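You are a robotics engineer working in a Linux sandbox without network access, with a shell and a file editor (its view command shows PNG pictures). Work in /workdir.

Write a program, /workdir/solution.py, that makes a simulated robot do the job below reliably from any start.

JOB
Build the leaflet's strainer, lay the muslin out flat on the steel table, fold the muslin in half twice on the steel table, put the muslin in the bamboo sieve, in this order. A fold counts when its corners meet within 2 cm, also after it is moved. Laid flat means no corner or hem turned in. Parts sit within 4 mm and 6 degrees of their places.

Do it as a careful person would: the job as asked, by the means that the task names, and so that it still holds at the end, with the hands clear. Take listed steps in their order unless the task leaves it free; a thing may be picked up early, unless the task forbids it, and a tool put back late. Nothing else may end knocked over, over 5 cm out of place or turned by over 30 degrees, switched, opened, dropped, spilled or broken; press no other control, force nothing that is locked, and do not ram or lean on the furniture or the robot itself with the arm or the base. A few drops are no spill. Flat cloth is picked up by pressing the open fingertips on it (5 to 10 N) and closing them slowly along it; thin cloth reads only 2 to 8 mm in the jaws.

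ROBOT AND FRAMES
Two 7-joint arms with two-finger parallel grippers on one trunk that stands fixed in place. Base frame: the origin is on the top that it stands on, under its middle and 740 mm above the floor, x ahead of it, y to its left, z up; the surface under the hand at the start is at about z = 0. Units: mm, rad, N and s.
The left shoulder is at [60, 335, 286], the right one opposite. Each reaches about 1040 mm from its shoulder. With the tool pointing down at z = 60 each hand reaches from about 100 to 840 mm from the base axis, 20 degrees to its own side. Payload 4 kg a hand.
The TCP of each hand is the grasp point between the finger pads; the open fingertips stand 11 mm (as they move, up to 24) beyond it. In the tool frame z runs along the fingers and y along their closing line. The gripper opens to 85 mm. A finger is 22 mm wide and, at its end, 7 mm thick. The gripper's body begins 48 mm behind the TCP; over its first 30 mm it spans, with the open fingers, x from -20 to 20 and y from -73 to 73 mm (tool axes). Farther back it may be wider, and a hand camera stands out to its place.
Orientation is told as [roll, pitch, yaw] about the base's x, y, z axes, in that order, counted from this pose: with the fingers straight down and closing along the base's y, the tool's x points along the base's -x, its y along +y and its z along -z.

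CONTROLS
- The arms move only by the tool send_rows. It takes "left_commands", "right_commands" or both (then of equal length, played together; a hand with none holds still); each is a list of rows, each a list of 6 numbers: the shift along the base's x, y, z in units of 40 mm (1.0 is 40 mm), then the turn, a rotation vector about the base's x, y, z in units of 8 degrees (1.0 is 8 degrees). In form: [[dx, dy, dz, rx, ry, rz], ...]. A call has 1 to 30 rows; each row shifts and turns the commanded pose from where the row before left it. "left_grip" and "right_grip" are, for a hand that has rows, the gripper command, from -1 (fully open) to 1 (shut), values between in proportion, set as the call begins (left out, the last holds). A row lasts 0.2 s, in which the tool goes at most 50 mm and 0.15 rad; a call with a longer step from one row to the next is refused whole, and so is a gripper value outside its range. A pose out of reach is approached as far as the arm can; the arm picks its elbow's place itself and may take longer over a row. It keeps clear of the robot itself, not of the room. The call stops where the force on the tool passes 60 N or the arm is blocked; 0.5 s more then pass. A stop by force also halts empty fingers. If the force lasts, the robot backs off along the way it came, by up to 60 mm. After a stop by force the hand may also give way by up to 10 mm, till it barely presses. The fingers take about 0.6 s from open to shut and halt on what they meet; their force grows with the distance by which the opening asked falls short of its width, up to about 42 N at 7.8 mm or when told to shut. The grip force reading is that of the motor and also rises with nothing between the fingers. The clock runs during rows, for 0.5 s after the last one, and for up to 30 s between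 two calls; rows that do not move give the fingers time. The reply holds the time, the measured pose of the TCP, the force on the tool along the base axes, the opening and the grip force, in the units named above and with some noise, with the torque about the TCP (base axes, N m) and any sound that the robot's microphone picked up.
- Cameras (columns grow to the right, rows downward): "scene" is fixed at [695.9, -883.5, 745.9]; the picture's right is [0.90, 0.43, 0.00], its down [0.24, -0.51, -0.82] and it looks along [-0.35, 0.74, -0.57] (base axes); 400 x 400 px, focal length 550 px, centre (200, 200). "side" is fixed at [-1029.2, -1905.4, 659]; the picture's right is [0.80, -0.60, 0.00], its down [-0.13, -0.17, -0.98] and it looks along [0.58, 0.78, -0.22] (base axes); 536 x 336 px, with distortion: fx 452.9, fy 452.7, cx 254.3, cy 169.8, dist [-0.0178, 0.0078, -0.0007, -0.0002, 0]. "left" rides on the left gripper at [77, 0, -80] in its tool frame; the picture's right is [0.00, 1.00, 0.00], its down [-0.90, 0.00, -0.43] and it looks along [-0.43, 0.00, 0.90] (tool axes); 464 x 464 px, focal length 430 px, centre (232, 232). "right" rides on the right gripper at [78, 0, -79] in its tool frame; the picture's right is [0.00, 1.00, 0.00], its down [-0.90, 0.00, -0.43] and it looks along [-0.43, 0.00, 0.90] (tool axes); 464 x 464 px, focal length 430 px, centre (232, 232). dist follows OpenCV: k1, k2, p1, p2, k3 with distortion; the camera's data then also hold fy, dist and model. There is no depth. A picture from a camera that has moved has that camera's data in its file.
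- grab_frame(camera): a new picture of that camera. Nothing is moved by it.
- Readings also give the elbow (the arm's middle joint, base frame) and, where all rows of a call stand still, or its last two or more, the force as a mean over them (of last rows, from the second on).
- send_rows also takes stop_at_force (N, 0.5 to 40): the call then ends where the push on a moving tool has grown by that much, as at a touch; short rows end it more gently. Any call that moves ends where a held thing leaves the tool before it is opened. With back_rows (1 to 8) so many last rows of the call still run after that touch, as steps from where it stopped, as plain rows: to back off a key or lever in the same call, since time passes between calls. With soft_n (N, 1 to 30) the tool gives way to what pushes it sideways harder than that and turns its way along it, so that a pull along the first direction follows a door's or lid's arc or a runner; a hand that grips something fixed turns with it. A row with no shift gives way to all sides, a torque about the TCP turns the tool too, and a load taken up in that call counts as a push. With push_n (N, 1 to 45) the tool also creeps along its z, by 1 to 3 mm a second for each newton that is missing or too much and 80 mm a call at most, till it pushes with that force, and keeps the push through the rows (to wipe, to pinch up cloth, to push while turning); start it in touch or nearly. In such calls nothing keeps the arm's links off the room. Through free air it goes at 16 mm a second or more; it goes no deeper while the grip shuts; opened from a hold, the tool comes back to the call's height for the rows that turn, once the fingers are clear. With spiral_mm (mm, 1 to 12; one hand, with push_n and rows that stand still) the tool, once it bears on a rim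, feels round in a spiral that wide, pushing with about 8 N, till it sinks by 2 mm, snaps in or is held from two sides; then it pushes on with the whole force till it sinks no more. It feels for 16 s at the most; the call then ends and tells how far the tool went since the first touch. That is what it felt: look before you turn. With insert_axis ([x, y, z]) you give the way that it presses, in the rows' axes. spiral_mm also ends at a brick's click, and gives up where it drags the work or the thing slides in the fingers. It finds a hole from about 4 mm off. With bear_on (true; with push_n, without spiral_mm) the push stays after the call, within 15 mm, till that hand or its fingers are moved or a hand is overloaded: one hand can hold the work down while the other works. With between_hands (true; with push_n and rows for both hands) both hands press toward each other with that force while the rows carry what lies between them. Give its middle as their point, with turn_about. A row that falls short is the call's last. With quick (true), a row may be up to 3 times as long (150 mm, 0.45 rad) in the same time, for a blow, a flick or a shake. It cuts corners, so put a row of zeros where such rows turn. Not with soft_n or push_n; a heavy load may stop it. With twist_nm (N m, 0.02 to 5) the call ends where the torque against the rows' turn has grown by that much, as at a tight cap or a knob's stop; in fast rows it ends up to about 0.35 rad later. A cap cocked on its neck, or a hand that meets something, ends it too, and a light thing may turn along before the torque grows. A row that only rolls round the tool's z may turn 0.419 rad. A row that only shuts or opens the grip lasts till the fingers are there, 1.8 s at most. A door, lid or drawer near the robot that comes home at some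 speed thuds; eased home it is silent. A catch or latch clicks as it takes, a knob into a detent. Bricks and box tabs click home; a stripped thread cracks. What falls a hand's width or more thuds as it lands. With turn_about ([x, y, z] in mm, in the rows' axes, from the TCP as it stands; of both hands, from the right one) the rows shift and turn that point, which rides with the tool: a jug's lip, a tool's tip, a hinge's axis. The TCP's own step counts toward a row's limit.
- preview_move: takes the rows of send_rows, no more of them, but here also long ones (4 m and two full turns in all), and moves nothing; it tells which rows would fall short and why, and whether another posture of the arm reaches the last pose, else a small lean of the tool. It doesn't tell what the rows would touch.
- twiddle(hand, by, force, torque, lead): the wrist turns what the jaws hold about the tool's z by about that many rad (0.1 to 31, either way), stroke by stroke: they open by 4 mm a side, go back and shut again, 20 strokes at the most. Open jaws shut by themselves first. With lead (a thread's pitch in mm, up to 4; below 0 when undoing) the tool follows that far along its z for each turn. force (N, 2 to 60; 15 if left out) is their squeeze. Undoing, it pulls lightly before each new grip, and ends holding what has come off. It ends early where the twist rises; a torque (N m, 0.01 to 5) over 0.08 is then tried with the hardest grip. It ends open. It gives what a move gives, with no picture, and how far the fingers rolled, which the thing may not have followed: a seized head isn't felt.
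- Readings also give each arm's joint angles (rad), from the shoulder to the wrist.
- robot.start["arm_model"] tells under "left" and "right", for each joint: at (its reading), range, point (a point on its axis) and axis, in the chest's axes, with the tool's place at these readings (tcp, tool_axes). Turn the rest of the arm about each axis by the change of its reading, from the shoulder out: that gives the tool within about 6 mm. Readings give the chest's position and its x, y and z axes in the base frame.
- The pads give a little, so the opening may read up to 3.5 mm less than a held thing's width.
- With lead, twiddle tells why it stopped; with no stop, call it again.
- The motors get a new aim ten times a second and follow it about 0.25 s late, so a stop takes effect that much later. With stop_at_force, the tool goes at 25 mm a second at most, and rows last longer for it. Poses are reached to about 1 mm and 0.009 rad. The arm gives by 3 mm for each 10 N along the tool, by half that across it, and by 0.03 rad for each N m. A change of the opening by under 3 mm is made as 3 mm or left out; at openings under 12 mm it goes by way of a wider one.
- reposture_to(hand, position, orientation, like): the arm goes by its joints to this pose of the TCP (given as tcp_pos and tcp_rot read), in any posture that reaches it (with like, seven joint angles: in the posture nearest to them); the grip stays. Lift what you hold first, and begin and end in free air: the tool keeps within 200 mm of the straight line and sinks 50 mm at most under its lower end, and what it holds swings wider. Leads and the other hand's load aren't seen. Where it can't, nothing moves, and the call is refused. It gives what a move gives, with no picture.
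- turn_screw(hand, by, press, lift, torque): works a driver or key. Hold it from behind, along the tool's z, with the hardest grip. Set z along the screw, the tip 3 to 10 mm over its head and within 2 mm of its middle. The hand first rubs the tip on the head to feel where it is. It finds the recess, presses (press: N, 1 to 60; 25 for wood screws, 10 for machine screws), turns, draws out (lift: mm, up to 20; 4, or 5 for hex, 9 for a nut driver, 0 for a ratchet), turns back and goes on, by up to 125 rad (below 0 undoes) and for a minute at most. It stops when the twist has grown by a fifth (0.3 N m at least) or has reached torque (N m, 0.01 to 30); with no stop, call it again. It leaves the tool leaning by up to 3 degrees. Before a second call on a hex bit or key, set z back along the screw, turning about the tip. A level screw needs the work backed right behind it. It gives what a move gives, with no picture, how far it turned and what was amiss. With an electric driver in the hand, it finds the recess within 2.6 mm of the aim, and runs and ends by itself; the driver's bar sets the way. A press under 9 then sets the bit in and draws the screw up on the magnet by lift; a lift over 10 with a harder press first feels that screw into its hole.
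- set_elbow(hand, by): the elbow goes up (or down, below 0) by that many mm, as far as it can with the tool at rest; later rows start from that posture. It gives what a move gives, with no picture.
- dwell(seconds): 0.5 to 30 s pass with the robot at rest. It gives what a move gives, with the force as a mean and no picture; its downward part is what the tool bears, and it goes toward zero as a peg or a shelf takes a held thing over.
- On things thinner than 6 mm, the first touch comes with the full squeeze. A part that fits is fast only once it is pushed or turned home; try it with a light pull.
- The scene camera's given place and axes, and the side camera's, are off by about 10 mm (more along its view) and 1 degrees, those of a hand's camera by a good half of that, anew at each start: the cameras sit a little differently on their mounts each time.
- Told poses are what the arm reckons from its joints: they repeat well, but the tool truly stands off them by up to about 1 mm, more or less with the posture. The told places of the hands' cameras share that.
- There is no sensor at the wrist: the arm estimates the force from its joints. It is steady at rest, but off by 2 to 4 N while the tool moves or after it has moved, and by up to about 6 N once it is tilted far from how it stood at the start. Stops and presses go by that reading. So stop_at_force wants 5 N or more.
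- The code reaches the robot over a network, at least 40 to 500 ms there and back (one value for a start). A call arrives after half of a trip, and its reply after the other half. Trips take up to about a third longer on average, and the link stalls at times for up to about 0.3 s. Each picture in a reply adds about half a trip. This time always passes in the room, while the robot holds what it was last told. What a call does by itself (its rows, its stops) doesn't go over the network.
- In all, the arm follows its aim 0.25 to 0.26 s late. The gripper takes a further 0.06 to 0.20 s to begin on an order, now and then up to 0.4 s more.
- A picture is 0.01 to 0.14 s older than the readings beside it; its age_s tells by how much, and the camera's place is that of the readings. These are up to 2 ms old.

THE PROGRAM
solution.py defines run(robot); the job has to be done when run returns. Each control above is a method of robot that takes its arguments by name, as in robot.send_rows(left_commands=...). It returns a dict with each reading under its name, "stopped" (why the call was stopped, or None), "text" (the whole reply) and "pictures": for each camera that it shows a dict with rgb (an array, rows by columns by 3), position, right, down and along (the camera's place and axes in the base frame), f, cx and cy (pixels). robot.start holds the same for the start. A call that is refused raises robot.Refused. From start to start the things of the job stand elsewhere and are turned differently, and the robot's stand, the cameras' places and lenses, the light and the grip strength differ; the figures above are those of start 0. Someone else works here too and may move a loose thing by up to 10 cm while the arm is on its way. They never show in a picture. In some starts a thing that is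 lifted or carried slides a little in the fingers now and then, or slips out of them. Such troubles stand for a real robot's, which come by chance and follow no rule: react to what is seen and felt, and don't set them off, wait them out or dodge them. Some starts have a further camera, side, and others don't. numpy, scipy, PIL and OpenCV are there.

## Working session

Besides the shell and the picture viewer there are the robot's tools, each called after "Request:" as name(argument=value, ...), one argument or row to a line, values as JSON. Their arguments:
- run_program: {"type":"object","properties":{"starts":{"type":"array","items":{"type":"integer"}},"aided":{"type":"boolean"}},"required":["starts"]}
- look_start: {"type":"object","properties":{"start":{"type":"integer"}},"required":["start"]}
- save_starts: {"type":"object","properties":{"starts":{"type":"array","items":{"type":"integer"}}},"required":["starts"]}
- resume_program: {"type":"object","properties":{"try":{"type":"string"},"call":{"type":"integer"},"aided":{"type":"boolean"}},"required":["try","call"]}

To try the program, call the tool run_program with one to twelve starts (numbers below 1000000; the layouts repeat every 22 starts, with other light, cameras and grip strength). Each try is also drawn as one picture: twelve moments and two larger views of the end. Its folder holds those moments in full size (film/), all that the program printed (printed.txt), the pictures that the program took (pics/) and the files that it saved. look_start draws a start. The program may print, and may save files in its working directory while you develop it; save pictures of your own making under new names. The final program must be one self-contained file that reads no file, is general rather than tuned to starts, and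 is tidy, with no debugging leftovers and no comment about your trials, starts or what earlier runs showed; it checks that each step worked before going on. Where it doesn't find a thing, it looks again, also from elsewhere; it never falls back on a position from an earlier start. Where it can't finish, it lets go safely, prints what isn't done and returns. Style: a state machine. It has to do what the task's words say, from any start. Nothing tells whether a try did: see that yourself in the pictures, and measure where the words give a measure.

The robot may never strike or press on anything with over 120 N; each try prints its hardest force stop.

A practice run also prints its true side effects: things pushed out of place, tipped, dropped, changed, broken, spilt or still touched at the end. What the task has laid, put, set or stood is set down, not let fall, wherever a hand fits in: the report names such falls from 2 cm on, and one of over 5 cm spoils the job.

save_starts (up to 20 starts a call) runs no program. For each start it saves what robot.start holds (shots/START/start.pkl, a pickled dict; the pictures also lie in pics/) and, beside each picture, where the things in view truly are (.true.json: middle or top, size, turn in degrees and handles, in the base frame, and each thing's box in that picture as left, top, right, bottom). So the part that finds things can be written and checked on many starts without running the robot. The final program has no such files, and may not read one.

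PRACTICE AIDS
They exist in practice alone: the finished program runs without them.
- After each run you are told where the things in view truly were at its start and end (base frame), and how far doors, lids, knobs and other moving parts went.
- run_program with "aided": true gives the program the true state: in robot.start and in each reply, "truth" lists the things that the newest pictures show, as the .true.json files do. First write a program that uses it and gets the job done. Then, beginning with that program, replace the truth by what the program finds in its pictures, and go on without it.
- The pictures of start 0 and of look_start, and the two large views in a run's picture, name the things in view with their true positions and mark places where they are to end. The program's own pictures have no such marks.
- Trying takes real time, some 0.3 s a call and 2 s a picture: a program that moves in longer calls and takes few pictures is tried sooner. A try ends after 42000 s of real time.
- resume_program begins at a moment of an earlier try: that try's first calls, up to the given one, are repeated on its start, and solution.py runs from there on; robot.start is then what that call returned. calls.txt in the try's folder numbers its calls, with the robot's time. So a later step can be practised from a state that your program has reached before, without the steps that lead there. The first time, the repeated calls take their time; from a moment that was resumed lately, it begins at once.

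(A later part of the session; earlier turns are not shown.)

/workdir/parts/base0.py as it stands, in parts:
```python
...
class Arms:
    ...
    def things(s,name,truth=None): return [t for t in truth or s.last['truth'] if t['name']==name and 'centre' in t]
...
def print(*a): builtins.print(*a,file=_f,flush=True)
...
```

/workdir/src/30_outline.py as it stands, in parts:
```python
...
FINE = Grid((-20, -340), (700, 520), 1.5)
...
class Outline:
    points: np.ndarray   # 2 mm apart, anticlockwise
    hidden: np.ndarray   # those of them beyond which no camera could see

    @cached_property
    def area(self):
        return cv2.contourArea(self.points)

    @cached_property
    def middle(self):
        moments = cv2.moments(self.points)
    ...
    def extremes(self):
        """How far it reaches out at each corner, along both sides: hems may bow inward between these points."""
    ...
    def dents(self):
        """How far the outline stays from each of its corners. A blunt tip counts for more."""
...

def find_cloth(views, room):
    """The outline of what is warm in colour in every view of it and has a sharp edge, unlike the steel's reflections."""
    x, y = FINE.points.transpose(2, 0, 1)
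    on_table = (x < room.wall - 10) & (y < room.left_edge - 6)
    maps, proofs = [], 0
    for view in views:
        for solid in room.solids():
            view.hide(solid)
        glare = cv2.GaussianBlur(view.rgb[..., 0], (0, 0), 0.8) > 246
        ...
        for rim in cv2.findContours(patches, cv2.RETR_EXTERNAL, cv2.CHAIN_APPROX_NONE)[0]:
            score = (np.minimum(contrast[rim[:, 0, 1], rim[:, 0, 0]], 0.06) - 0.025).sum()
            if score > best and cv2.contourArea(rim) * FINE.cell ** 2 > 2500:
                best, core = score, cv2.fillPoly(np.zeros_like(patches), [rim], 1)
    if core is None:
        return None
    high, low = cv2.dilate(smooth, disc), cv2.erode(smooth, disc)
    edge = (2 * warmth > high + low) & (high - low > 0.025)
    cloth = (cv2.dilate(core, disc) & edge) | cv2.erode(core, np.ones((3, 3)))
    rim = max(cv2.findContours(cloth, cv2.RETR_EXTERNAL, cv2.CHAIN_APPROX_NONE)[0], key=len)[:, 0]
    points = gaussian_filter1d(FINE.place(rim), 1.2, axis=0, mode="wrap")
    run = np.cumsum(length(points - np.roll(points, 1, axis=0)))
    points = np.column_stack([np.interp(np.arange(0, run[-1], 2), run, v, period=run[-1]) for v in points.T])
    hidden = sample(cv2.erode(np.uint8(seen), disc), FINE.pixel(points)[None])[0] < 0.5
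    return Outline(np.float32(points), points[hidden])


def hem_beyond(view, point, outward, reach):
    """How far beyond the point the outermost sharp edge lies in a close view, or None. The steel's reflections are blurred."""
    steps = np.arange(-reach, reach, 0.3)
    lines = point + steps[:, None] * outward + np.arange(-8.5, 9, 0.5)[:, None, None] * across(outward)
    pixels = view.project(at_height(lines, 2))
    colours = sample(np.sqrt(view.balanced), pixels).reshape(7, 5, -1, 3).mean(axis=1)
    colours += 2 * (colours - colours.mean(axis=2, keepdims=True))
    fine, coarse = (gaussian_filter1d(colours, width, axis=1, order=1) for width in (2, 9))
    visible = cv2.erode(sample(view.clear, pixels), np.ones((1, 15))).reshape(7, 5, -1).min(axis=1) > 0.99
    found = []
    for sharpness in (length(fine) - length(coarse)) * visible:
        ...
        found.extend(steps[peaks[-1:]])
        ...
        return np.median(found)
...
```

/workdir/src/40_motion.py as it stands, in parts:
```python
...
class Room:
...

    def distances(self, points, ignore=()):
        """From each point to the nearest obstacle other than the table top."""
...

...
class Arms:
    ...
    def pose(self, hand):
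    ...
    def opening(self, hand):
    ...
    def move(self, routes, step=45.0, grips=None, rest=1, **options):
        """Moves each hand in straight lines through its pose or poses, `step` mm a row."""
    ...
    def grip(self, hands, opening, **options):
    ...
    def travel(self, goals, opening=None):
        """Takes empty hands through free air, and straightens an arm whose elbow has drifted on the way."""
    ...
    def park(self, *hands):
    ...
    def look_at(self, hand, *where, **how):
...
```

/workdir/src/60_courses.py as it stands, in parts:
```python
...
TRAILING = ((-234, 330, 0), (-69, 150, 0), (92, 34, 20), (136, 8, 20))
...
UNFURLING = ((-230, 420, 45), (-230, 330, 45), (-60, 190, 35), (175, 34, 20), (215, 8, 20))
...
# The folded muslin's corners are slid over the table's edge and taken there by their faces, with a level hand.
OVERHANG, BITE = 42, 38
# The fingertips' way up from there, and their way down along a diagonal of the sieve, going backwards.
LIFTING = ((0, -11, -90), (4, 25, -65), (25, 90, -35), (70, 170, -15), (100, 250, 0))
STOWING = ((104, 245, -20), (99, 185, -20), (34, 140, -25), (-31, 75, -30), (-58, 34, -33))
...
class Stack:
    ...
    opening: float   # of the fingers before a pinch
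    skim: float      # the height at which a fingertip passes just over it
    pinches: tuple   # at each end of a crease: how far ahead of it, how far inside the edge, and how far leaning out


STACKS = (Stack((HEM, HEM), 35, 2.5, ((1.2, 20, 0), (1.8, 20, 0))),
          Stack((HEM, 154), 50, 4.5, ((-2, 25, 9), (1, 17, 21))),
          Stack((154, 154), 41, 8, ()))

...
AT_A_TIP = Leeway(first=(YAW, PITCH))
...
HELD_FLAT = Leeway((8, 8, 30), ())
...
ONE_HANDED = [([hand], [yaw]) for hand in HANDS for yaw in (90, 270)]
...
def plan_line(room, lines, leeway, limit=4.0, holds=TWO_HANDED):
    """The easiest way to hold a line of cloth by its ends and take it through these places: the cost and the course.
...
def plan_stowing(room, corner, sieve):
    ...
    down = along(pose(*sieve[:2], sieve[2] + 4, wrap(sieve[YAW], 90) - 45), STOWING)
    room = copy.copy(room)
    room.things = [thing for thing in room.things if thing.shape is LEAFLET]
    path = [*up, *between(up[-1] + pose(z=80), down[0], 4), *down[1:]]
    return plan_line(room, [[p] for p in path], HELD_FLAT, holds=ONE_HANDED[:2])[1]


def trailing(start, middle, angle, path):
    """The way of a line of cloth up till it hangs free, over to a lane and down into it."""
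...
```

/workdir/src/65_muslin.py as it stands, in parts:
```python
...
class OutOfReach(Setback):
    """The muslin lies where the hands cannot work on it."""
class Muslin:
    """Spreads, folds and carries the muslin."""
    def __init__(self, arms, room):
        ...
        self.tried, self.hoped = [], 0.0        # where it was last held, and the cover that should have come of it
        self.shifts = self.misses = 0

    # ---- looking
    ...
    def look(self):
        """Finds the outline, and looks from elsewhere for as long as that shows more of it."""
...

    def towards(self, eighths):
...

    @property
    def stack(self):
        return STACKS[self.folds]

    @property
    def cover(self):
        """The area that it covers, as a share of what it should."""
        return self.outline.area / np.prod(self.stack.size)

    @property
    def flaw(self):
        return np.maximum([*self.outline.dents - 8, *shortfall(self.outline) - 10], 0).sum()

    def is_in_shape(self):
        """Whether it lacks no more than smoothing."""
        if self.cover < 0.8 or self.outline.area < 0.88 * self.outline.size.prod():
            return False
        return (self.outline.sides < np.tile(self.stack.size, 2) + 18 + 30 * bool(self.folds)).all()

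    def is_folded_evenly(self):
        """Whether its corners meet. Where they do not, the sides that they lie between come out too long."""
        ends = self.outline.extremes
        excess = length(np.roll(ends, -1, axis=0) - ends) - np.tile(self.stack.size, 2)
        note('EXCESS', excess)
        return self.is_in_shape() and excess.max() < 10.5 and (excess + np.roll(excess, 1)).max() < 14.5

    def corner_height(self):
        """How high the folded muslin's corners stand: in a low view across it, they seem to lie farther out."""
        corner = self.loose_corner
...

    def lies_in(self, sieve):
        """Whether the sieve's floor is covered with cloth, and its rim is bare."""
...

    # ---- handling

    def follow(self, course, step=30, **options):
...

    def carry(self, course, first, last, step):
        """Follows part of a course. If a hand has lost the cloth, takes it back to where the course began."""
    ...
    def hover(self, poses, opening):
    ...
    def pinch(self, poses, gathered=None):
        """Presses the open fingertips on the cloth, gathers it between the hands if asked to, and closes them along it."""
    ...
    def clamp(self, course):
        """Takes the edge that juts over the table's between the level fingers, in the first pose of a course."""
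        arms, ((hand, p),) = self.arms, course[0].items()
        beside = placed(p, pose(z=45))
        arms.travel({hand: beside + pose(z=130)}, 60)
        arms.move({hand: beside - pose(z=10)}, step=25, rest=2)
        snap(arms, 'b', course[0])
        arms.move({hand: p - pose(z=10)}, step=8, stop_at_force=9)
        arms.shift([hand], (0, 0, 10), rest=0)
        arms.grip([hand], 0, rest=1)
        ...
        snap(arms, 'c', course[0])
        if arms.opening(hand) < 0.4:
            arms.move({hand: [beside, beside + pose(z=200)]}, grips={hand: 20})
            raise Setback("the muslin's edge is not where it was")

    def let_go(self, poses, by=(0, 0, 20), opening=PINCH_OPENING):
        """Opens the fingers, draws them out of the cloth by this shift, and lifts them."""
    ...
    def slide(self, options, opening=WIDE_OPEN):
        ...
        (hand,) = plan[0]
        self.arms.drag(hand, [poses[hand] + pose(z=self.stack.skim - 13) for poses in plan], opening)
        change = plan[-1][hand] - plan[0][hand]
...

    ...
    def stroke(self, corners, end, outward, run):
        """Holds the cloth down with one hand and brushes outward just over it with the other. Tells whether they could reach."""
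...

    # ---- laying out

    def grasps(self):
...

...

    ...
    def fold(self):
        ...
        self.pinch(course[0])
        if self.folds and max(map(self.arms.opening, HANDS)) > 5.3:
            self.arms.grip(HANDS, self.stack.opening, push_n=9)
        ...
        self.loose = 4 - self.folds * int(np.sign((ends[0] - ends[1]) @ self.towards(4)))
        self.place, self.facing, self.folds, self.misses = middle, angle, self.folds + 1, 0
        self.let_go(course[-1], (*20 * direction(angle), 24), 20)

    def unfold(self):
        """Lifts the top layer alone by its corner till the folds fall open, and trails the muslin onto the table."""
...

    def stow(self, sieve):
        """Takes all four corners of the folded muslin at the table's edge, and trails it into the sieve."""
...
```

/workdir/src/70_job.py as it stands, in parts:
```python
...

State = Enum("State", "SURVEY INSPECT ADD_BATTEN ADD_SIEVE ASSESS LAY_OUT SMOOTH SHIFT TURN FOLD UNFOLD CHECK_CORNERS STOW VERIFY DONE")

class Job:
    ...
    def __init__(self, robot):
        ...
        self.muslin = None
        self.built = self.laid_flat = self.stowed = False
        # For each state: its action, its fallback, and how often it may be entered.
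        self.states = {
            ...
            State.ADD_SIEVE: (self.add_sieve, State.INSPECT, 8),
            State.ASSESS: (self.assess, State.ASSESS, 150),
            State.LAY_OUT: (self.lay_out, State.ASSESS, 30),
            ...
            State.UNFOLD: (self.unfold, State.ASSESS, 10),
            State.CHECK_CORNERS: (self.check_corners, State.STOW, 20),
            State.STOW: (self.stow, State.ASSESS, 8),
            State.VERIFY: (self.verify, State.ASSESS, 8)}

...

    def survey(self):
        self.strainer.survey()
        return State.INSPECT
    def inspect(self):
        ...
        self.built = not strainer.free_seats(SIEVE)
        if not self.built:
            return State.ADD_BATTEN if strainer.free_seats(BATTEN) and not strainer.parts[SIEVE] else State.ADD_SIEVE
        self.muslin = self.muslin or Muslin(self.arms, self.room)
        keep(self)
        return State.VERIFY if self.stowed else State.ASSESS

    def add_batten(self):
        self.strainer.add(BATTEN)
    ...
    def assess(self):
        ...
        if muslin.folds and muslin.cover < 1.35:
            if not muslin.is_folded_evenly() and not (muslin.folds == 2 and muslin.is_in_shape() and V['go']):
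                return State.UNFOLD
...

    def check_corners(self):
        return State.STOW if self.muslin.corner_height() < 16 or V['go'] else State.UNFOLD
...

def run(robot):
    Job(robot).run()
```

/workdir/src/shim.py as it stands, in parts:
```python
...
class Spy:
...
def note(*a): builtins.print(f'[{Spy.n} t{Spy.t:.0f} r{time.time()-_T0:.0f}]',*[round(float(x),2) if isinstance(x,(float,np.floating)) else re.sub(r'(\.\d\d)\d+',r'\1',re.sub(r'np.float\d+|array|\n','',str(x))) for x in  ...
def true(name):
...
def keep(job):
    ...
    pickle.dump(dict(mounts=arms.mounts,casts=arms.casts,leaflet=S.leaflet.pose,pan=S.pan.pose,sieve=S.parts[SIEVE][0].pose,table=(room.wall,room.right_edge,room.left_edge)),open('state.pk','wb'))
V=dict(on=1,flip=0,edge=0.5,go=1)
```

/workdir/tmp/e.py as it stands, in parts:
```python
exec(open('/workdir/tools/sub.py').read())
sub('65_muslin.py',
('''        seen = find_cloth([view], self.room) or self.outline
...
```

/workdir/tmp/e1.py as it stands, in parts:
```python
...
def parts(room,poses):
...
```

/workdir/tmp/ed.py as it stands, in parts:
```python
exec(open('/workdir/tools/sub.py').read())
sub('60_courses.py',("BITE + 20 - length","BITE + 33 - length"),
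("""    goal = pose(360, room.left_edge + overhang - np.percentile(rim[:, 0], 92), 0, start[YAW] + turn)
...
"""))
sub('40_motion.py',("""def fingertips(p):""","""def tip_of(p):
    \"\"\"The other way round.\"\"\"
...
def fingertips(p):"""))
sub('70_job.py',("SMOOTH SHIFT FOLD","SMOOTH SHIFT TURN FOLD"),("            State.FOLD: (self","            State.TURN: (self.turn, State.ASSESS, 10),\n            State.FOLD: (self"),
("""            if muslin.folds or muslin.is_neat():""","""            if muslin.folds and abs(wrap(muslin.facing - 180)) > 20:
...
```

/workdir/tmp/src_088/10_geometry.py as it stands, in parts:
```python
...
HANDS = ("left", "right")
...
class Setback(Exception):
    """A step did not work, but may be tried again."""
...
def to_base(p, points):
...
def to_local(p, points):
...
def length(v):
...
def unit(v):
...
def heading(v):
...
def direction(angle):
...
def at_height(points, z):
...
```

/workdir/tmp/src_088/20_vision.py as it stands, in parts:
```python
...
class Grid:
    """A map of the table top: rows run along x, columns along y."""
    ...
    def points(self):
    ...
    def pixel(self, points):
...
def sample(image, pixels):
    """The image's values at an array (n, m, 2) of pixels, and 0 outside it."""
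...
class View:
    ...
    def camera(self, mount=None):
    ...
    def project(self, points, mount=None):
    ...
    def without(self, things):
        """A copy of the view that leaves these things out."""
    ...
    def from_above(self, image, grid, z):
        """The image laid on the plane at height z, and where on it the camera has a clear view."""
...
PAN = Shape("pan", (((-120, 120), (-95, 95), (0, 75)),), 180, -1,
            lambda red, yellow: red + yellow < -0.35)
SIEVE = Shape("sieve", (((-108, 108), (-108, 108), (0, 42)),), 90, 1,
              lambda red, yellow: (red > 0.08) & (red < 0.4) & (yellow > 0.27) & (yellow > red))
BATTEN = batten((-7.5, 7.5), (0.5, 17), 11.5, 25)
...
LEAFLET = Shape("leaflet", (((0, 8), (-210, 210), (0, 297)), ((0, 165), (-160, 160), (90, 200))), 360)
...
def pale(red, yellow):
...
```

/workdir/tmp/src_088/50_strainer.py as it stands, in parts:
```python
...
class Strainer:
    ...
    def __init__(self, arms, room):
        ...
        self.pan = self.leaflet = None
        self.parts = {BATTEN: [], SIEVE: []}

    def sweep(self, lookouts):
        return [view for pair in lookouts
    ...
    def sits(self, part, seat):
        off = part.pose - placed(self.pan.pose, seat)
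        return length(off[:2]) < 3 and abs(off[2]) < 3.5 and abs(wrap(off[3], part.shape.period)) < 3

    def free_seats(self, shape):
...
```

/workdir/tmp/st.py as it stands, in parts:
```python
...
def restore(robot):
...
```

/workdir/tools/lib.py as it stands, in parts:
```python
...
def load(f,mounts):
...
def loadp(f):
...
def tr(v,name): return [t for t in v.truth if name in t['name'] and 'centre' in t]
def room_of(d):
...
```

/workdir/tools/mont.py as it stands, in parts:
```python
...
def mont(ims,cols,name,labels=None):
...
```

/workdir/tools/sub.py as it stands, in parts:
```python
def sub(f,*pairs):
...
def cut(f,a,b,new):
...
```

View /workdir/tmp/v.png

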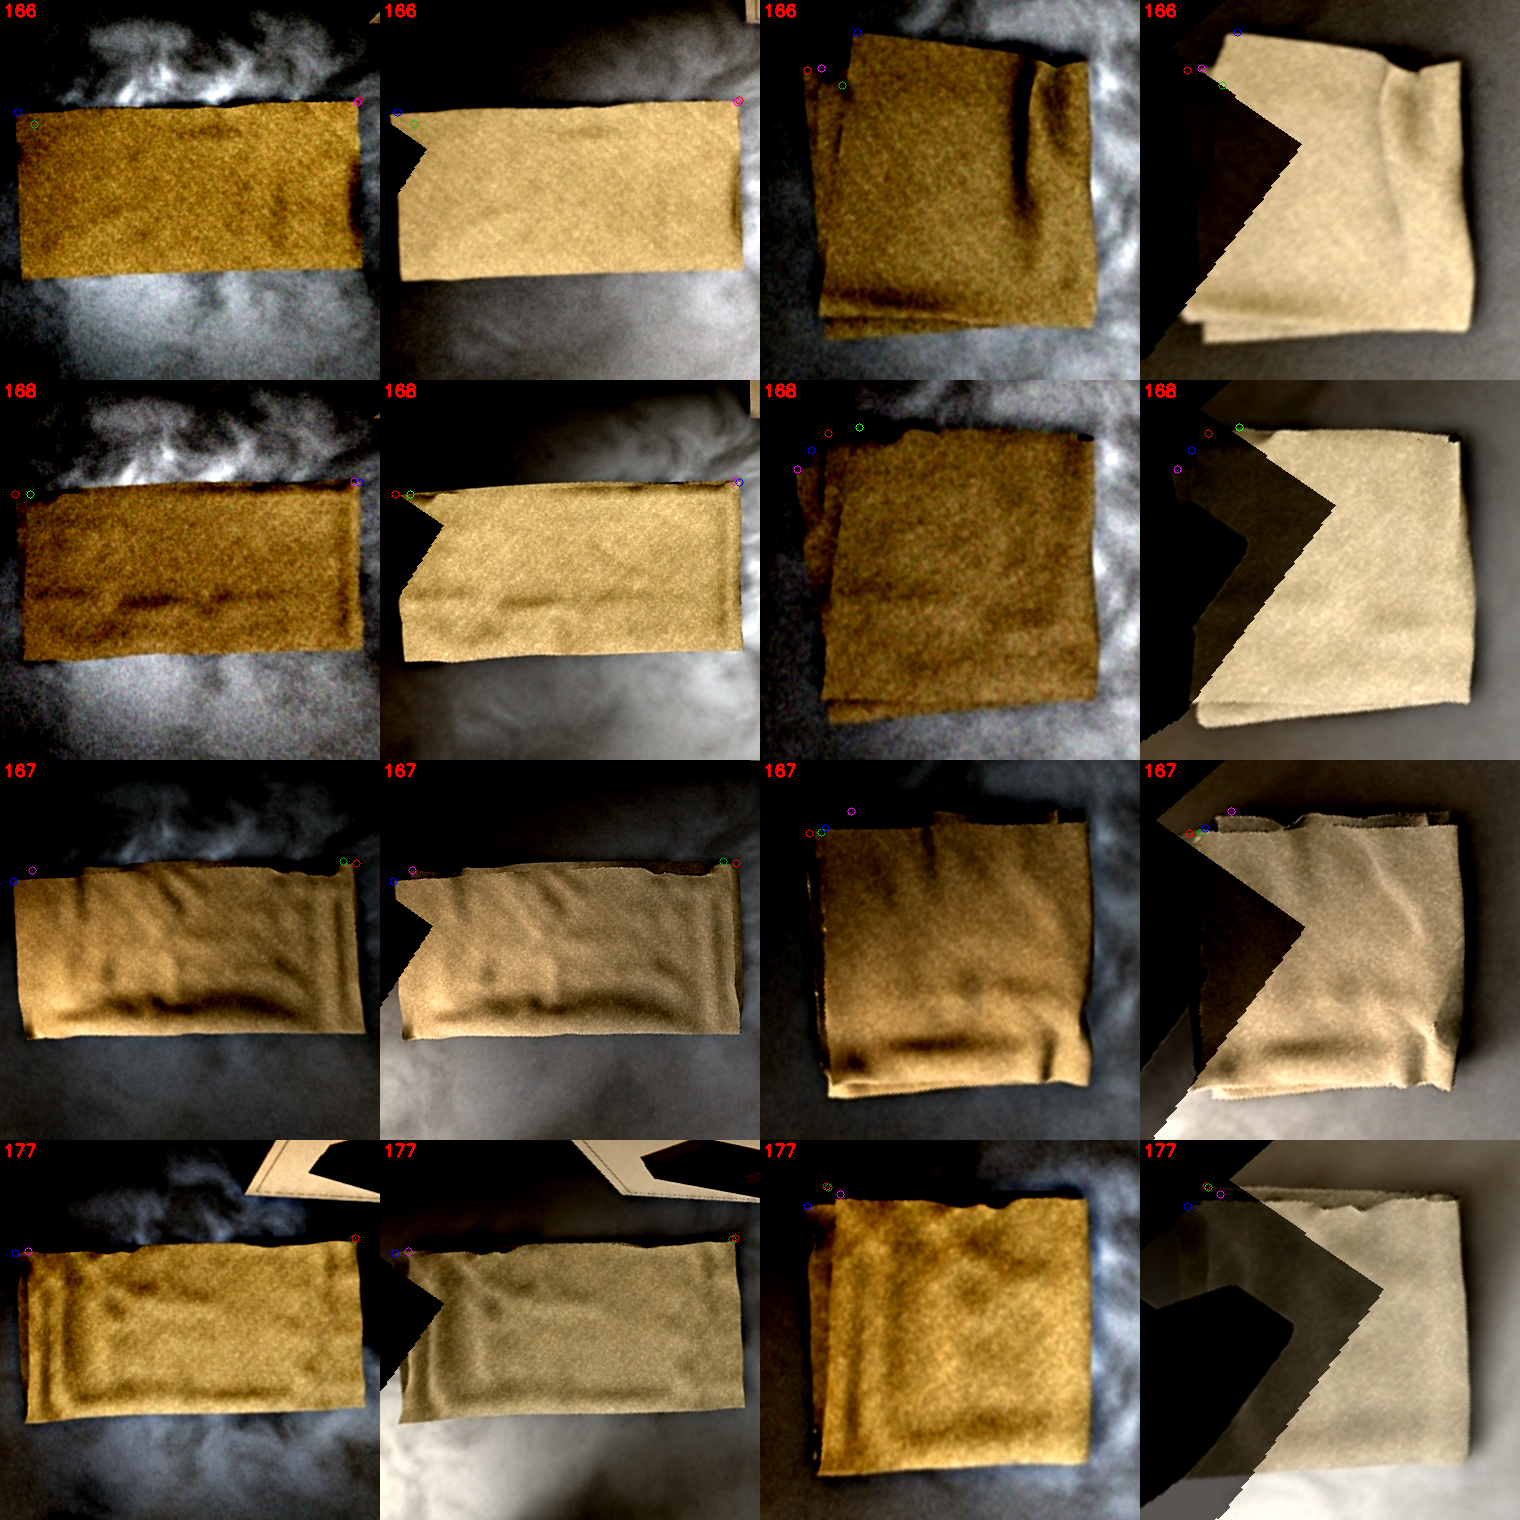

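```bash
cd /workdir; cp -r src tmp/src_089; cat > tmp/rs2.py <<'E'
exec(open('/workdir/tools/lib.py').read())
PK=pickle.load(open('/workdir/tmp/pks.pk','rb'))
ims=[];lab=[]
for d in sorted(glob.glob('/workdir/runs/'+sys.argv[1]+'*')):
    for l in open(d+'/log.txt'):
        if 'RISE' in l:
            n=int(l[1:].split()[0]); v=loadp(d+f'/p{n:03d}.pkl'); room=room_of(d)
            e=[e for k,e in PK.items() if e['d']==d and k[1]<n][-1]; o=Outline(e['points'],[]); C=e['C']
            corner=o.extremes[length(o.extremes-C[:,:2].mean(0)).argmin()]; out=unit(corner-o.middle)
            G=Grid(tuple(corner-60),tuple(corner+60),1.0)
            img=sample(np.sqrt(v.balanced),v.project(at_height(G.points,0))); seen=G.points[...,1]<room.left_edge-10
            val=cv2.GaussianBlur(img@np.float32([2,0,-1]),(0,0),1)
            gr=lambda s:np.hypot(*np.gradient(cv2.GaussianBlur(val,(0,0),s)))
            sh=(gr(0.8)-gr(4))*seen
            m=np.uint8(sh>0.09); k,L,st,_=cv2.connectedComponentsWithStats(m); m=np.isin(L,[i for i in range(1,k) if st[i,4]>60])
            eye=v.camera()[0]; seeming=((G.points[m]-eye[:2])@out).max()-2; real=((o.points-eye[:2])@out).max()
            tru=max(((c[:2]-eye[:2])@out)*eye[2]/(eye[2]-c[2]) for c in C)+3
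            print(d[-3:],C[:,2],round(eye[2]*(1-real/seeming)),round(eye[2]*(1-real/tru)))
            im=np.dstack([np.clip((val-val.min())*40,0,255)]*3).astype(np.uint8); im[m]=(0,255,0)
            ims.append(cv2.resize(im,(240,240))); lab.append(d[-3:])
mont(ims,5,'/workdir/tmp/v.png',lab)
E
python3 tmp/rs2.py 089
```

```text
165 [ 4. 12.  9.  5.] 11 12
166 [ 3. 11.  5.  1.] 7 6
167 [ 9.  1.  5. 12.] 10 11
168 [1. 2. 4. 5.] 6 7
169 [ 1.  2.  7. 13.] 12 13
170 [ 1. 13. 15.  1.] 14 15
171 [ 5.  4. 14. 23.] 22 23
175 [ 6. 16. 22.  1.] 20 22
177 [ 1.  2. 10. 13.] 12 12
196 [ 2. 12. 15.  1.] 17 18
```

View /workdir/tmp/v.png

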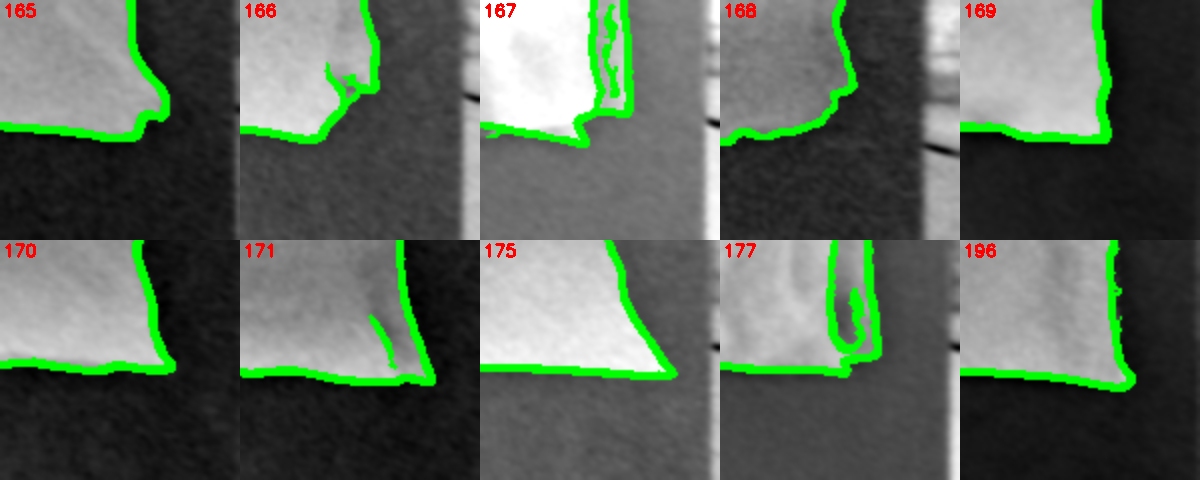

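```bash
cd /workdir; cat tools/sub.py; python3 - <<'E'
exec(open('/workdir/tools/sub.py').read())
sub('30_outline.py',('''    cloth = (cv2.dilate(core, disc) & edge) | cv2.erode(core, np.ones((3, 3)))
    rim = max(cv2.findContours(cloth, cv2.RETR_EXTERNAL, cv2.CHAIN_APPROX_NONE)[0], key=len)[:, 0]
    points = gaussian_filter1d(FINE.place(rim), 1.2, axis=0, mode="wrap")
    run = np.cumsum(length(points - np.roll(points, 1, axis=0)))
    points = np.column_stack([np.interp(np.arange(0, run[-1], 2), run, v, period=run[-1]) for v in points.T])
    hidden = sample(cv2.erode(np.uint8(seen), disc), FINE.pixel(points)[None])[0] < 0.5
    return Outline(np.float32(points), points[hidden])
''','''    points = rim_of((cv2.dilate(core, disc) & edge) | cv2.erode(core, np.ones((3, 3))), FINE)
    hidden = sample(cv2.erode(np.uint8(seen), disc), FINE.pixel(points)[None])[0] < 0.5
    return Outline(points, points[hidden])


def find_cloth_in(sieve, view):
    """The outline of what covers the sieve, as far as its rim, or None."""
    grid = Grid(tuple(sieve.pose[:2] - 130), tuple(sieve.pose[:2] + 130), 1.5)
    within = np.abs(to_local(sieve.pose, at_height(grid.points, sieve.pose[2]))).max(axis=-1) < 113
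    cloth = within & (view.from_above(pale(*view.tint), grid, sieve.pose[2] + 8)[0] > 0.5)
    cloth = cv2.morphologyEx(np.uint8(cloth), cv2.MORPH_OPEN, np.ones((5, 5)))
    return Outline(rim_of(cloth, grid)) if cloth.sum() * grid.cell ** 2 > 2500 else None


def sharp_edges(view, grid):
    """The points of the grid that lie on a long, sharp edge. The steel's reflections are blurred."""
    light = sample(np.sqrt(view.balanced) @ [2, 0, -1], view.project(at_height(grid.points, 0)))
    fine, coarse = (np.hypot(*np.gradient(cv2.GaussianBlur(light, (0, 0), width))) for width in (1.3, 4))
    _, labels, stats, _ = cv2.connectedComponentsWithStats(np.uint8(fine - coarse > 0.09))
    return grid.points[(labels > 0) & (stats[labels, cv2.CC_STAT_AREA] > 60)]
'''),('''    hidden: np.ndarray   # those of them beyond which no camera could see''','''    hidden: np.ndarray = ()   # those of them beyond which no camera could see'''),
('''    points: np.ndarray   # 2 mm apart''','''    points: np.ndarray        # 2 mm apart'''),
('''def find_cloth(views, room):''','''def rim_of(mask, grid):
    """Evenly spaced points round the mask's largest patch."""
    rim = max(cv2.findContours(mask, cv2.RETR_EXTERNAL, cv2.CHAIN_APPROX_NONE)[0], key=len)[:, 0]
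    points = gaussian_filter1d(grid.place(rim), 1.2, axis=0, mode="wrap")
    run = np.cumsum(length(points - np.roll(points, 1, axis=0)))
    return np.float32(np.column_stack([np.interp(np.arange(0, run[-1], 2), run, v, period=run[-1]) for v in points.T]))


def find_cloth(views, room):'''),
(''' in a close view, or None. The steel's reflections are blurred."""''',''' in a close view, or None."""'''))
sub('40_motion.py',('''    def distances(self, points, ignore=()):''','''    def without(self, *shapes):
        room = copy.copy(self)
        room.things = [thing for thing in self.things if thing.shape not in shapes]
        return room

    def distances(self, points, ignore=()):'''))
sub('50_strainer.py',('''        self.parts = {BATTEN: [], SIEVE: []}
''','''        self.parts = {BATTEN: [], SIEVE: []}
        self.tolerance = 3.0
'''),('length(off[:2]) < 3 and abs(off[2]) < 3.5','length(off[:2]) < self.tolerance and abs(off[2]) < 3.5'))
sub('60_courses.py',('''    room = copy.copy(room)
    room.things = [thing for thing in room.things if thing.shape is LEAFLET]
''',''),('return plan_line(room, [[p] for p in path], HELD_FLAT','return plan_line(room.without(PAN, BATTEN, SIEVE), [[p] for p in path], HELD_FLAT'),
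('''    skim: float      # the height''','''    propped: float   # their opening after it from which they stand on a ridge
    skim: float      # the height'''),('35, 2.5,','35, 7, 2.5,'),('50, 4.5,','50, 5.3, 4.5,'),('41, 8, ()','30, 0, 4.5, ()'),
('OVERHANG, BITE = 42, 38\n','OVERHANG, BITE = 42, 38\nFOUR_LAYERS = 2.5   # the least that they read between the fingers\n'))
sub('65_muslin.py',
('''        self.shifts = self.misses = 0
''','''        self.presses = self.short_bites = 0     # how often the folded corners were pressed, and one of them was missed
        self.shifts = self.misses = 0
'''),
('pose(z=self.stack.skim - 13)','pose(z=2.5 * self.folds - 10.5)'),
('''        arms.travel({hand: beside + pose(z=130)}, 60)
        arms.move({hand: beside - pose(z=10)}, step=25, rest=2)
''','''        arms.travel({hand: beside + pose(z=130)}, 74)
        arms.move({hand: beside - pose(z=6)}, step=25, rest=2)
'''),('p - pose(z=10)}, step=8','p - pose(z=6)}, step=8'),('(0, 0, 10), rest=0)','(0, 0, 6), rest=0)'),
('''        if arms.opening(hand) < 0.4:
            arms.move({hand: [beside, beside + pose(z=200)]}, grips={hand: 20})
            raise Setback("the muslin's edge is not where it was")
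''','''        if arms.opening(hand) < FOUR_LAYERS:
            arms.grip([hand], 30, rest=1)
            arms.move({hand: [beside, beside + pose(z=200)]}, step=25)
            self.short_bites += 1
            raise Setback("the fingers have not taken all four corners")
'''),('Takes the edge that juts over the table\'s between','Takes the corners that jut over the table\'s edge between'),
('''if self.folds and max(map(self.arms.opening, HANDS)) > 5.3:''','''if max(map(self.arms.opening, HANDS)) > self.stack.propped and self.misses < 2 + 3 * self.folds:'''),
('''        self.place, self.facing, self.folds, self.misses = middle, angle, self.folds + 1, 0
''','''        self.place, self.facing, self.folds = middle, angle, self.folds + 1
        self.misses = self.presses = self.short_bites = 0
'''),
('''    # ---- laying out
''','''    def press(self):
        """Strokes the folded muslin's corners down."""
        corner = self.loose_corner
        outward = unit(corner - self.place)
        if not self.stroke(self.outline.corners, corner + 12 * outward, outward, 78):
            raise OutOfReach("the muslin's corners are out of reach")
        self.presses += 1

    # ---- laying out
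'''))
cut('65_muslin.py','    def is_folded_evenly(self):','    @property\n    def loose_corner','''    @property
    def excess(self):
        """By how much each side is too long. Corners that do not meet add half their distance to the sides between them."""
        ends = self.outline.extremes
        return length(np.roll(ends, -1, axis=0) - ends) - np.tile(self.stack.size, 2)

    def is_folded_evenly(self):
        excess = self.excess
        note('EXCESS', excess)
        if self.folds == 1:
            return self.is_in_shape() and excess[1::2].max() < 7.5 and excess.max() < 14
        return (self.is_in_shape() and excess.max() < 10.5 and (excess + np.roll(excess, 1)).max() < 14.5
                and self.outline.dents.max() < 19 and self.short_bites < 2)

    def corner_gap(self):
        """How far apart the folded muslin's corners are. In a low view across it, those that stand up seem to lie farther out."""
        corner = self.loose_corner
        outward = unit(corner - self.place)
        self.arms.park("right")
        view = self.arms.look_at("left", at_height(corner - 20 * outward, 0), 360, heading(outward) + np.array([0, 25]), [58])
        eye = view.camera()[0]
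        edges = sharp_edges(view, Grid(tuple(corner - 60), (corner[0] + 60, min(corner[1] + 60, self.room.left_edge - 8)), 1.0))
        real = ((self.outline.points - eye[:2]) @ outward).max()
        seeming = np.max((edges - eye[:2]) @ outward - 3.5, initial=real)
        note('RISE', eye[2] * (1 - real / seeming), len(edges), np.hypot(eye[2] * (1 - real / seeming), 2 * self.excess.max()))
        return np.hypot(eye[2] * (1 - real / seeming), 2 * self.excess.max())

''')
cut('65_muslin.py','    def lies_in(self, sieve):','    # ---- handling','''    def look_into(self, sieve):
        """Tells whether there is cloth in the sieve, and keeps its outline."""
        self.arms.park("left")
        self.outline = find_cloth_in(sieve, self.arms.look_at("right", sieve.pose[:3], 370, [270], [0]))
        note('END', self.outline and (self.cover, self.excess), true('muslin'))
        return self.outline is not None

    def lies_folded_in(self, sieve):
        reach = np.abs(to_local(sieve.pose, at_height(self.outline.points, sieve.pose[2]))).max()
        return self.folds == 2 and reach < 106 and 0.75 < self.cover < 1.15 and self.excess.max() < 14

''')
cut('65_muslin.py','    def unfold(self):','    def stow(self, sieve):','''    def trail_from(self, room, starts, opening, way_down):
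        """Lifts the muslin with one hand, in the easiest of these poses, and trails it onto the table."""
        best, plan = np.inf, None
        for (extra, angle, middle, _), start in itertools.product(sorted(self.lanes), starts):
            if extra < best:
                path = [start, start + pose(z=60)] + trailing(start, middle, angle, way_down)
                cost, course = plan_line(room, [[p] for p in path], AT_A_TIP, min(2, best - extra), ONE_HANDED)
                if course:
                    best, plan = cost + extra - 0.1, (course, middle, angle)
        note('UNFOLD', best, plan and (plan[0][0], plan[1:]))
        if plan is None:
            raise OutOfReach("the muslin cannot be lifted from where it lies")
        course, self.place, angle = plan
        self.hover(course[0], opening)
        self.pinch(course[0])
        self.carry(course, 1, 2, 30)
        self.folds, self.tried, self.hoped = 0, [], 0.0
        self.follow(course[2:], 40, despite_slips=True)
        self.let_go(course[-1], (*14 * direction(angle), 30), 24)

    def unfold(self):
        """Lifts the top layer alone by its corner till the folds fall open."""
        outward = unit(self.towards(self.loose) + self.towards(2) * (self.folds == 1))
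        start = pose(*max(self.outline.extremes, key=outward.dot) - 48 * outward, 0, heading(outward))
        self.trail_from(self.room, [start, start + pose(yaw=180)], 30, UNFURLING)

    def retrieve(self, sieve):
        """Takes the muslin out of the sieve again."""
        places = to_base(sieve.pose, at_height(Grid((-55, -55), (56, 56), 10).points.reshape(-1, 2), 4))
        place = max(places, key=lambda place: cv2.pointPolygonTest(self.outline.points, place[:2].tolist(), True))
        self.folds = 0
        self.trail_from(self.room.without(BATTEN, SIEVE), [pose(*place, yaw) for yaw in (0, 90)], 45, TRAILING)

''')
sub('70_job.py',('FOLD UNFOLD CHECK_CORNERS STOW VERIFY DONE")','FOLD UNFOLD PRESS "\n                      "CHECK_CORNERS STOW VERIFY RETRIEVE DONE")'),
('''        self.built = self.laid_flat = self.stowed = False
''','''        self.built = self.laid_flat = False
        self.after_inspection = State.ASSESS
'''),
('''            State.CHECK_CORNERS: (self.check_corners, State.STOW, 20),
            State.STOW: (self.stow, State.ASSESS, 8),
            State.VERIFY: (self.verify, State.ASSESS, 8)}''','''            State.PRESS: (self.press, State.ASSESS, 25),
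            State.CHECK_CORNERS: (self.check_corners, State.SHIFT, 25),
            State.STOW: (self.stow, State.VERIFY, 10),
            State.VERIFY: (self.verify, State.VERIFY, 20),
            State.RETRIEVE: (self.retrieve, State.VERIFY, 6)}'''),
('''        if not self.built:
            return State.ADD_BATTEN if strainer.free_seats(BATTEN) and not strainer.parts[SIEVE] else State.ADD_SIEVE
        self.muslin = self.muslin or Muslin(self.arms, self.room)
        keep(self)
        return State.VERIFY if self.stowed else State.ASSESS
''','''        if not self.built:
            self.after_inspection = State.VERIFY if self.muslin else State.ASSESS
            return State.ADD_BATTEN if strainer.free_seats(BATTEN) and not strainer.parts[SIEVE] else State.ADD_SIEVE
        self.muslin, strainer.tolerance = self.muslin or Muslin(self.arms, self.room), 4.0
        keep(self)
        return self.after_inspection
'''),
('''            if not muslin.is_folded_evenly() and not (muslin.folds == 2 and muslin.is_in_shape() and V['go']):''','''            if not muslin.is_folded_evenly():'''))
cut('70_job.py','    def check_corners(self):','def run(robot):','''    def press(self):
        self.muslin.press()
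        return State.ASSESS

    def check_corners(self):
        """Corners that are too far apart are pressed once before the muslin is folded anew."""
        muslin = self.muslin
        if muslin.presses < muslin.short_bites:
            return State.PRESS
        if muslin.corner_gap() > (20 if muslin.presses else V['press']):
            return State.UNFOLD if muslin.presses else State.PRESS
        self.after_inspection = State.STOW
        return State.INSPECT

    def stow(self):
        self.muslin.stow(self.sieve)
        return State.VERIFY

    def verify(self):
        if not self.muslin.look_into(self.sieve):
            return State.ASSESS
        self.after_inspection = State.DONE
        return State.INSPECT if self.muslin.lies_folded_in(self.sieve) else State.RETRIEVE

    def retrieve(self):
        self.muslin.retrieve(self.sieve)
        return State.VERIFY


''')
sub('70_job.py',('''    def survey(self):
''','''    @property
    def sieve(self):
        return self.strainer.parts[SIEVE][0]

    def survey(self):
'''))
sub('shim.py',("V=dict(on=1,flip=0,edge=0.5,go=1)","V=dict(flip=0,edge=0.5,press=0)"))
E
cat > tmp/ins2.py <<'E'
exec(open('/workdir/tools/lib.py').read())
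for d in sorted(sum((glob.glob(f'/workdir/runs/{a}*') for a in sys.argv[1:]),[])):
    for l in open(d+'/log.txt'):
        if '] END' in l:
            n=int(l[1:].split()[0]); v=loadp(d+f'/p{n:03d}.pkl'); sv=room_of(d).things[2]; o=find_cloth_in(sv,v)
            M=Muslin.__new__(Muslin); M.outline=o; M.folds=2
            C=np.array(tr(v,'muslin')[0]['own_corners']); D=C[:,None]-C
            print(d[-3:],f'{length(D[...,:2]).max():.0f}/{length(D).max():.0f}',round(M.cover,2),M.excess,o.dents,M.lies_folded_in(sv))
E
python3 tmp/ins2.py 088 089; grep -n 'STATE\|LOOK' runs/089_start175/log.txt | tail -8 | cut -c1-100
```

```text
def sub(f,*pairs):
    f='/workdir/src/'+f; s=open(f).read()
    for a,b in pairs:
        assert s.count(a)==1,(f,s.count(a),a)
        s=s.replace(a,b)
    open(f,'w').write(s)
def cut(f,a,b,new):
    f='/workdir/src/'+f; s=open(f).read(); i=s.index(a); j=s.index(b,i) if b else len(s); open(f,'w').write(s[:i]+new+s[j:])
159 7/11 0.99 [ 7.3  4.5 -4.3 -8.9] [17.1  9.2 10.   8.4] True
160 19/24 1.05 [3.  0.6 8.3 5.6] [ 7.6  8.6 12.6 10.7] True
162 12/12 1.07 [6.6 3.7 8.1 6.6] [10.5  7.8  7.6 12.2] True
165 11/11 1.07 [4.6 5.6 5.6 7.2] [ 8.2  8.5  7.8 11.2] True
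166 37/37 1.11 [ 7.2 10.4 18.3  5.4] [ 8.5  9.9 26.2  7.8] False
167 25/25 1.02 [  6.6   5.2 -13.5   4.9] [ 8.2 13.6 12.5 11.2] True
168 256/258 1.15 [ 31.5 -14.5  32.    1.4] [19.3 14.7 13.3 17.2] False
169 10/14 0.88 [-11.8 -32.3   7.5  -3.1] [15.5 18.1 34.1 13.7] True
170 13/16 1.05 [ 3.2  3.4 10.7  5.1] [ 8.4  8.4 10.  13.3] True
171 194/194 1.14 [19.6  8.6  9.3  8.1] [10.  23.5 15.2 10.1] False
175 11/16 1.06 [ 5.4  6.8 11.3  4.3] [ 9.7  8.   9.5 12.9] True
177 21/22 1.05 [ 3.8 -1.5 21.5  5.7] [ 7.9 10.8 19.3 15.7] False
196 6/12 1.08 [6.7 5.2 9.3 5.3] [8.8 8.3 9.8 8.6] True
80:[205 t528 r1620] STATE ASSESS
81:[208 t532 r1626] LOOK 2 0.48 [313.6 153.2 315.2 148. ] [7.9 7.8 7.9 6.7] [359.4 199.3] [([[442, 4
83:[208 t532 r1626] STATE FOLD
90:[221 t568 r1942] STATE ASSESS
91:[225 t577 r1953] LOOK 2 0.24 [156.8 152.9 162.1 152.4] [ 9.5  9.9 11.   6.7] [401.5 312.4] [([[48
93:[225 t577 r1953] STATE CHECK_CORNERS
95:[228 t587 r1961] STATE STOW
104:[259 t658 r2318] STATE VERIFY
```

```bash
cd /workdir; python3 - <<'E'
exec(open('/workdir/tools/sub.py').read())
sub('65_muslin.py',('0.75 < self.cover < 1.15 and self.excess.max() < 14','0.75 < self.cover < 1.15 and self.excess.max() < 15'))
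sub('70_job.py',('(self.assess, State.ASSESS, 150)','(self.assess, State.VERIFY, 150)'))
E
python3 tools/st.py 089_start175:221; cat > tmp/r.py <<'E'
def run(robot):
  try:
    job=restore(Spy(robot)); M=job.muslin; M.folds=2; M.facing=270; M.loose=3; M.place=np.array([400,312.])
    M.look(); M.is_folded_evenly(); M.corner_gap()
    for k in range(2):
        M.press(); M.look(); M.is_folded_evenly(); M.corner_gap()
    job.stow(); note(job.verify()); job.inspect(); job.verify(); job.retrieve(); note(job.verify()); M.look()
  except Exception as e: note(traceback.format_exc()); print('EXC',e)
E
tools/mk.sh tmp/st.py tmp/r.py
```

```text
(no output)
```

Request:
resume_program(
  try="089_start175",
  call=221,
  aided=true,
)

```text
start 175: the program ran to its end; ended at 725 s after 64 calls; force stops 0; side effects: none; picture: runs/090_start175/film.png
truly, at the start (base frame, mm): sieve batten middle [616.0, 275.0, 13.0], turned -107.0 degrees; sieve batten middle [465.0, 233.0, 13.0], turned -97.0 degrees; bamboo sieve middle [262.0, 221.0, 21.0], turned 10.0 degrees; muslin middle [279.0, -47.0, 15.0], its own corners [[398.0, -53.0, 1.0], [326.0, 3.0, 2.0], [189.0, -74.0, 1.0], [226.0, -156.0, 1.0]], 25% lying open; steel table top [320.0, -4.0, 0.0], turned 90.0 degrees; bamboo sieve top [262.0, 221.0, 4.0], turned -170.0 degrees; strainer leaflet middle [619.0, -98.0, 133.0], turned -88.0 degrees; light switch rocker middle [734.0, 200.0, 453.0], turned to 7.0 degrees (shut -7.0, open 7.0); blue syrup pan middle [340.0, -320.0, 38.0], turned 0.0 degrees
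truly, at the end (base frame, mm): sieve batten middle [340.0, -265.0, 79.0], turned -180.0 degrees; sieve batten middle [341.0, -375.0, 79.0], turned 0.0 degrees; bamboo sieve middle [341.0, -319.0, 104.0], turned 0.0 degrees; muslin middle [343.0, -320.0, 90.0], its own corners [[270.0, -241.0, 94.0], [269.0, -248.0, 100.0], [272.0, -247.0, 101.0], [273.0, -239.0, 88.0]], 26% lying open; bamboo sieve top [341.0, -319.0, 87.0], turned -180.0 degrees; blue syrup pan middle [340.0, -320.0, 38.0], turned 0.0 degrees; strainer leaflet middle [619.0, -98.0, 133.0], turned -88.0 degrees
truly, parts that move: light switch rocker turns from -7 (shut) to 7 (open) degrees: 7 at the start, 7 to 7 on the way, 7 at the end
EXC the left hand fell short of its place
```

```bash
cd /workdir; cut -c1-330 runs/090*/log.txt
```

```text
[4 t578 r1269] LOOK 2 0.24 [155.3 153.4 162.1 152.1] [ 9.2  9.1 11.6  6.9] [401.2 312.2] [([[481, 387, 6], [462, 391, 16], [473, 388, 22], [481, 384, 1]], 22.0, 0.26, [6, 13, 18, 22, 23, 25])]
[4 t578 r1269] EXCESS [ 3.4 -0.5  7.6  2.5]
[7 t588 r1276] RISE 19.92 732 25.04
[11 t601 r1314] stroke None left [435.4 346.3  24.7 135.    0.    6. ] [-1.1  0.9  4.4 -0.   0.   0.1] [-0.2  0.1  0.1] [ 0.7 -4.5 11.2]
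[15 t606 r1324] LOOK 2 0.25 [156.3 153.6 163.6 152.1] [ 9.3  9.4 12.1  7.8] [401.8 309.3] [([[477, 388, 5], [468, 393, 13], [471, 390, 14], [477, 385, 1]], 19.0, 0.26, [4, 5, 11, 13, 15, 17])]
[15 t606 r1324] EXCESS [3.4 2.2 7.6 3.3]
[18 t616 r1332] RISE 12.95 634 19.93
[22 t629 r1371] stroke None left [434.2 345.9  24.7 138.5   0.    6. ] [ 0.3  0.6  4.1 -0.2 -0.1  0. ] [-0.6  1.2  1.5] [ 0.1 -2.9 12.1]
[26 t634 r1381] LOOK 2 0.25 [156.5 154.4 163.1 152.6] [ 9.3  9.7 12.4  7.5] [403.7 311.5] [([[479, 390, 5], [470, 395, 12], [473, 392, 14], [479, 387, 1]], 19.0, 0.26, [5, 5, 11, 12, 15, 16])]
[26 t634 r1381] EXCESS [2.9 2.9 7.7 3.3]
[29 t644 r1388] RISE 11.96 603 19.5
[29 t644 r1388] STOW [([180.,   0.,  90.]), ([225.2,   0. ,  38. ]), ([225.2,   0. ,  32. ]), ([225.2,   0. ,  31. ]), ([225.2,   0. ,  36. ]), ([225.2,   0. ,  39. ])]
[29 t644 r1388] SLIDE 0.0 [{'left': ([403.7, 311.5,  24. , 138.9,   0. ,   0. ])}, {'left': ([390. , 330. ,  24. , 138.9,   0. ,   0. ])}, {'left': ([390., 330.,  24., 180.,   0.,   0.])}, {'left': ([360. , 377.3,  24. , 180. ,   0. ,   0. ])}]
[38 t662 r1433] slid [ 0.8 -8.2]
[42 t674 r1443] snap b [[366, 483, -10], [356, 484, 0], [361, 484, 1], [368, 474, -21]] (19.0, 0.26, [5, 12, 14, 14, 25, 26])
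[45 t680 r1453] pinched [2.9] [ 1.8 -0.3  5.9]
[46 t680 r1455] snap c [[365, 484, 0], [358, 485, 1], [361, 483, 1], [369, 472, 0]] (19.0, 0.26, [4, 4, 7, 13, 14, 17])
[50 t691 r1525] snap o [[406, -375, 363], [402, -379, 363], [405, -378, 362], [412, -376, 354]] (363.0, 0.09, [3, 3, 6, 11, 11, 14])
[57 t711 r1582] END ((1.05), ([4.1, 6.4, 8.6, 4.1])) [([[270, -241, 94], [269, -248, 100], [272, -247, 101], [273, -239, 88]], 106.0, 0.26, [3, 7, 9, 9, 15, 16])]
[57 t711 r1582] State.INSPECT
[61 t716 r1587] panfit [ 340.5 -320.7    0.     0.2   -0.     0. ] 0.36 1.0
[61 t716 r1587] pan [ 340.5 -320.7    0.     0.2   -0.     0. ] [(([ 341.3, -319.4,   83.9,    0.2,   -0.2,   -0. ]), (0.96))] [([340.0, -320.0, 38.0], 0.0, 0)] [([340.0, -265.0, 79.0], -180.0, 0), ([341.0, -375.0, 79.0], 0.0, 0), ([341.0, -319.0, 104.0], 0.0, 0)]
[61 t716 r1587] BUILT
[63 t720 r1590] END ((1.05), ([4.1, 6.4, 8.6, 4.5])) [([[270, -241, 94], [269, -248, 100], [272, -247, 101], [273, -239, 88]], 106.0, 0.26, [3, 7, 9, 9, 15, 16])]
[63 t720 r1591] UNFOLD -1.26 ({'left': ([ 346.3, -321.9,  113. ,  270. ,   -6. ,    0. ])}, (([310., 248.]), 270))
[64 t725 r1594]    ! send_rows ['left hand out of reach, approached as far as the arm can: row 17 (row 17: the arm would meet the other arm; short by 32.0 mm and 0.08 rad)']
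[64 t725 r1594] Traceback (most recent call last):  File "solution.py", line 2211, in run    job.stow(); note(job.verify()); job.inspect(); job.verify(); job.retrieve(); note(job.verify()); M.look()                                                                 ~~~~~~~~~~~~^^  File "solution.py", line 2144, in retrieve    self.
```

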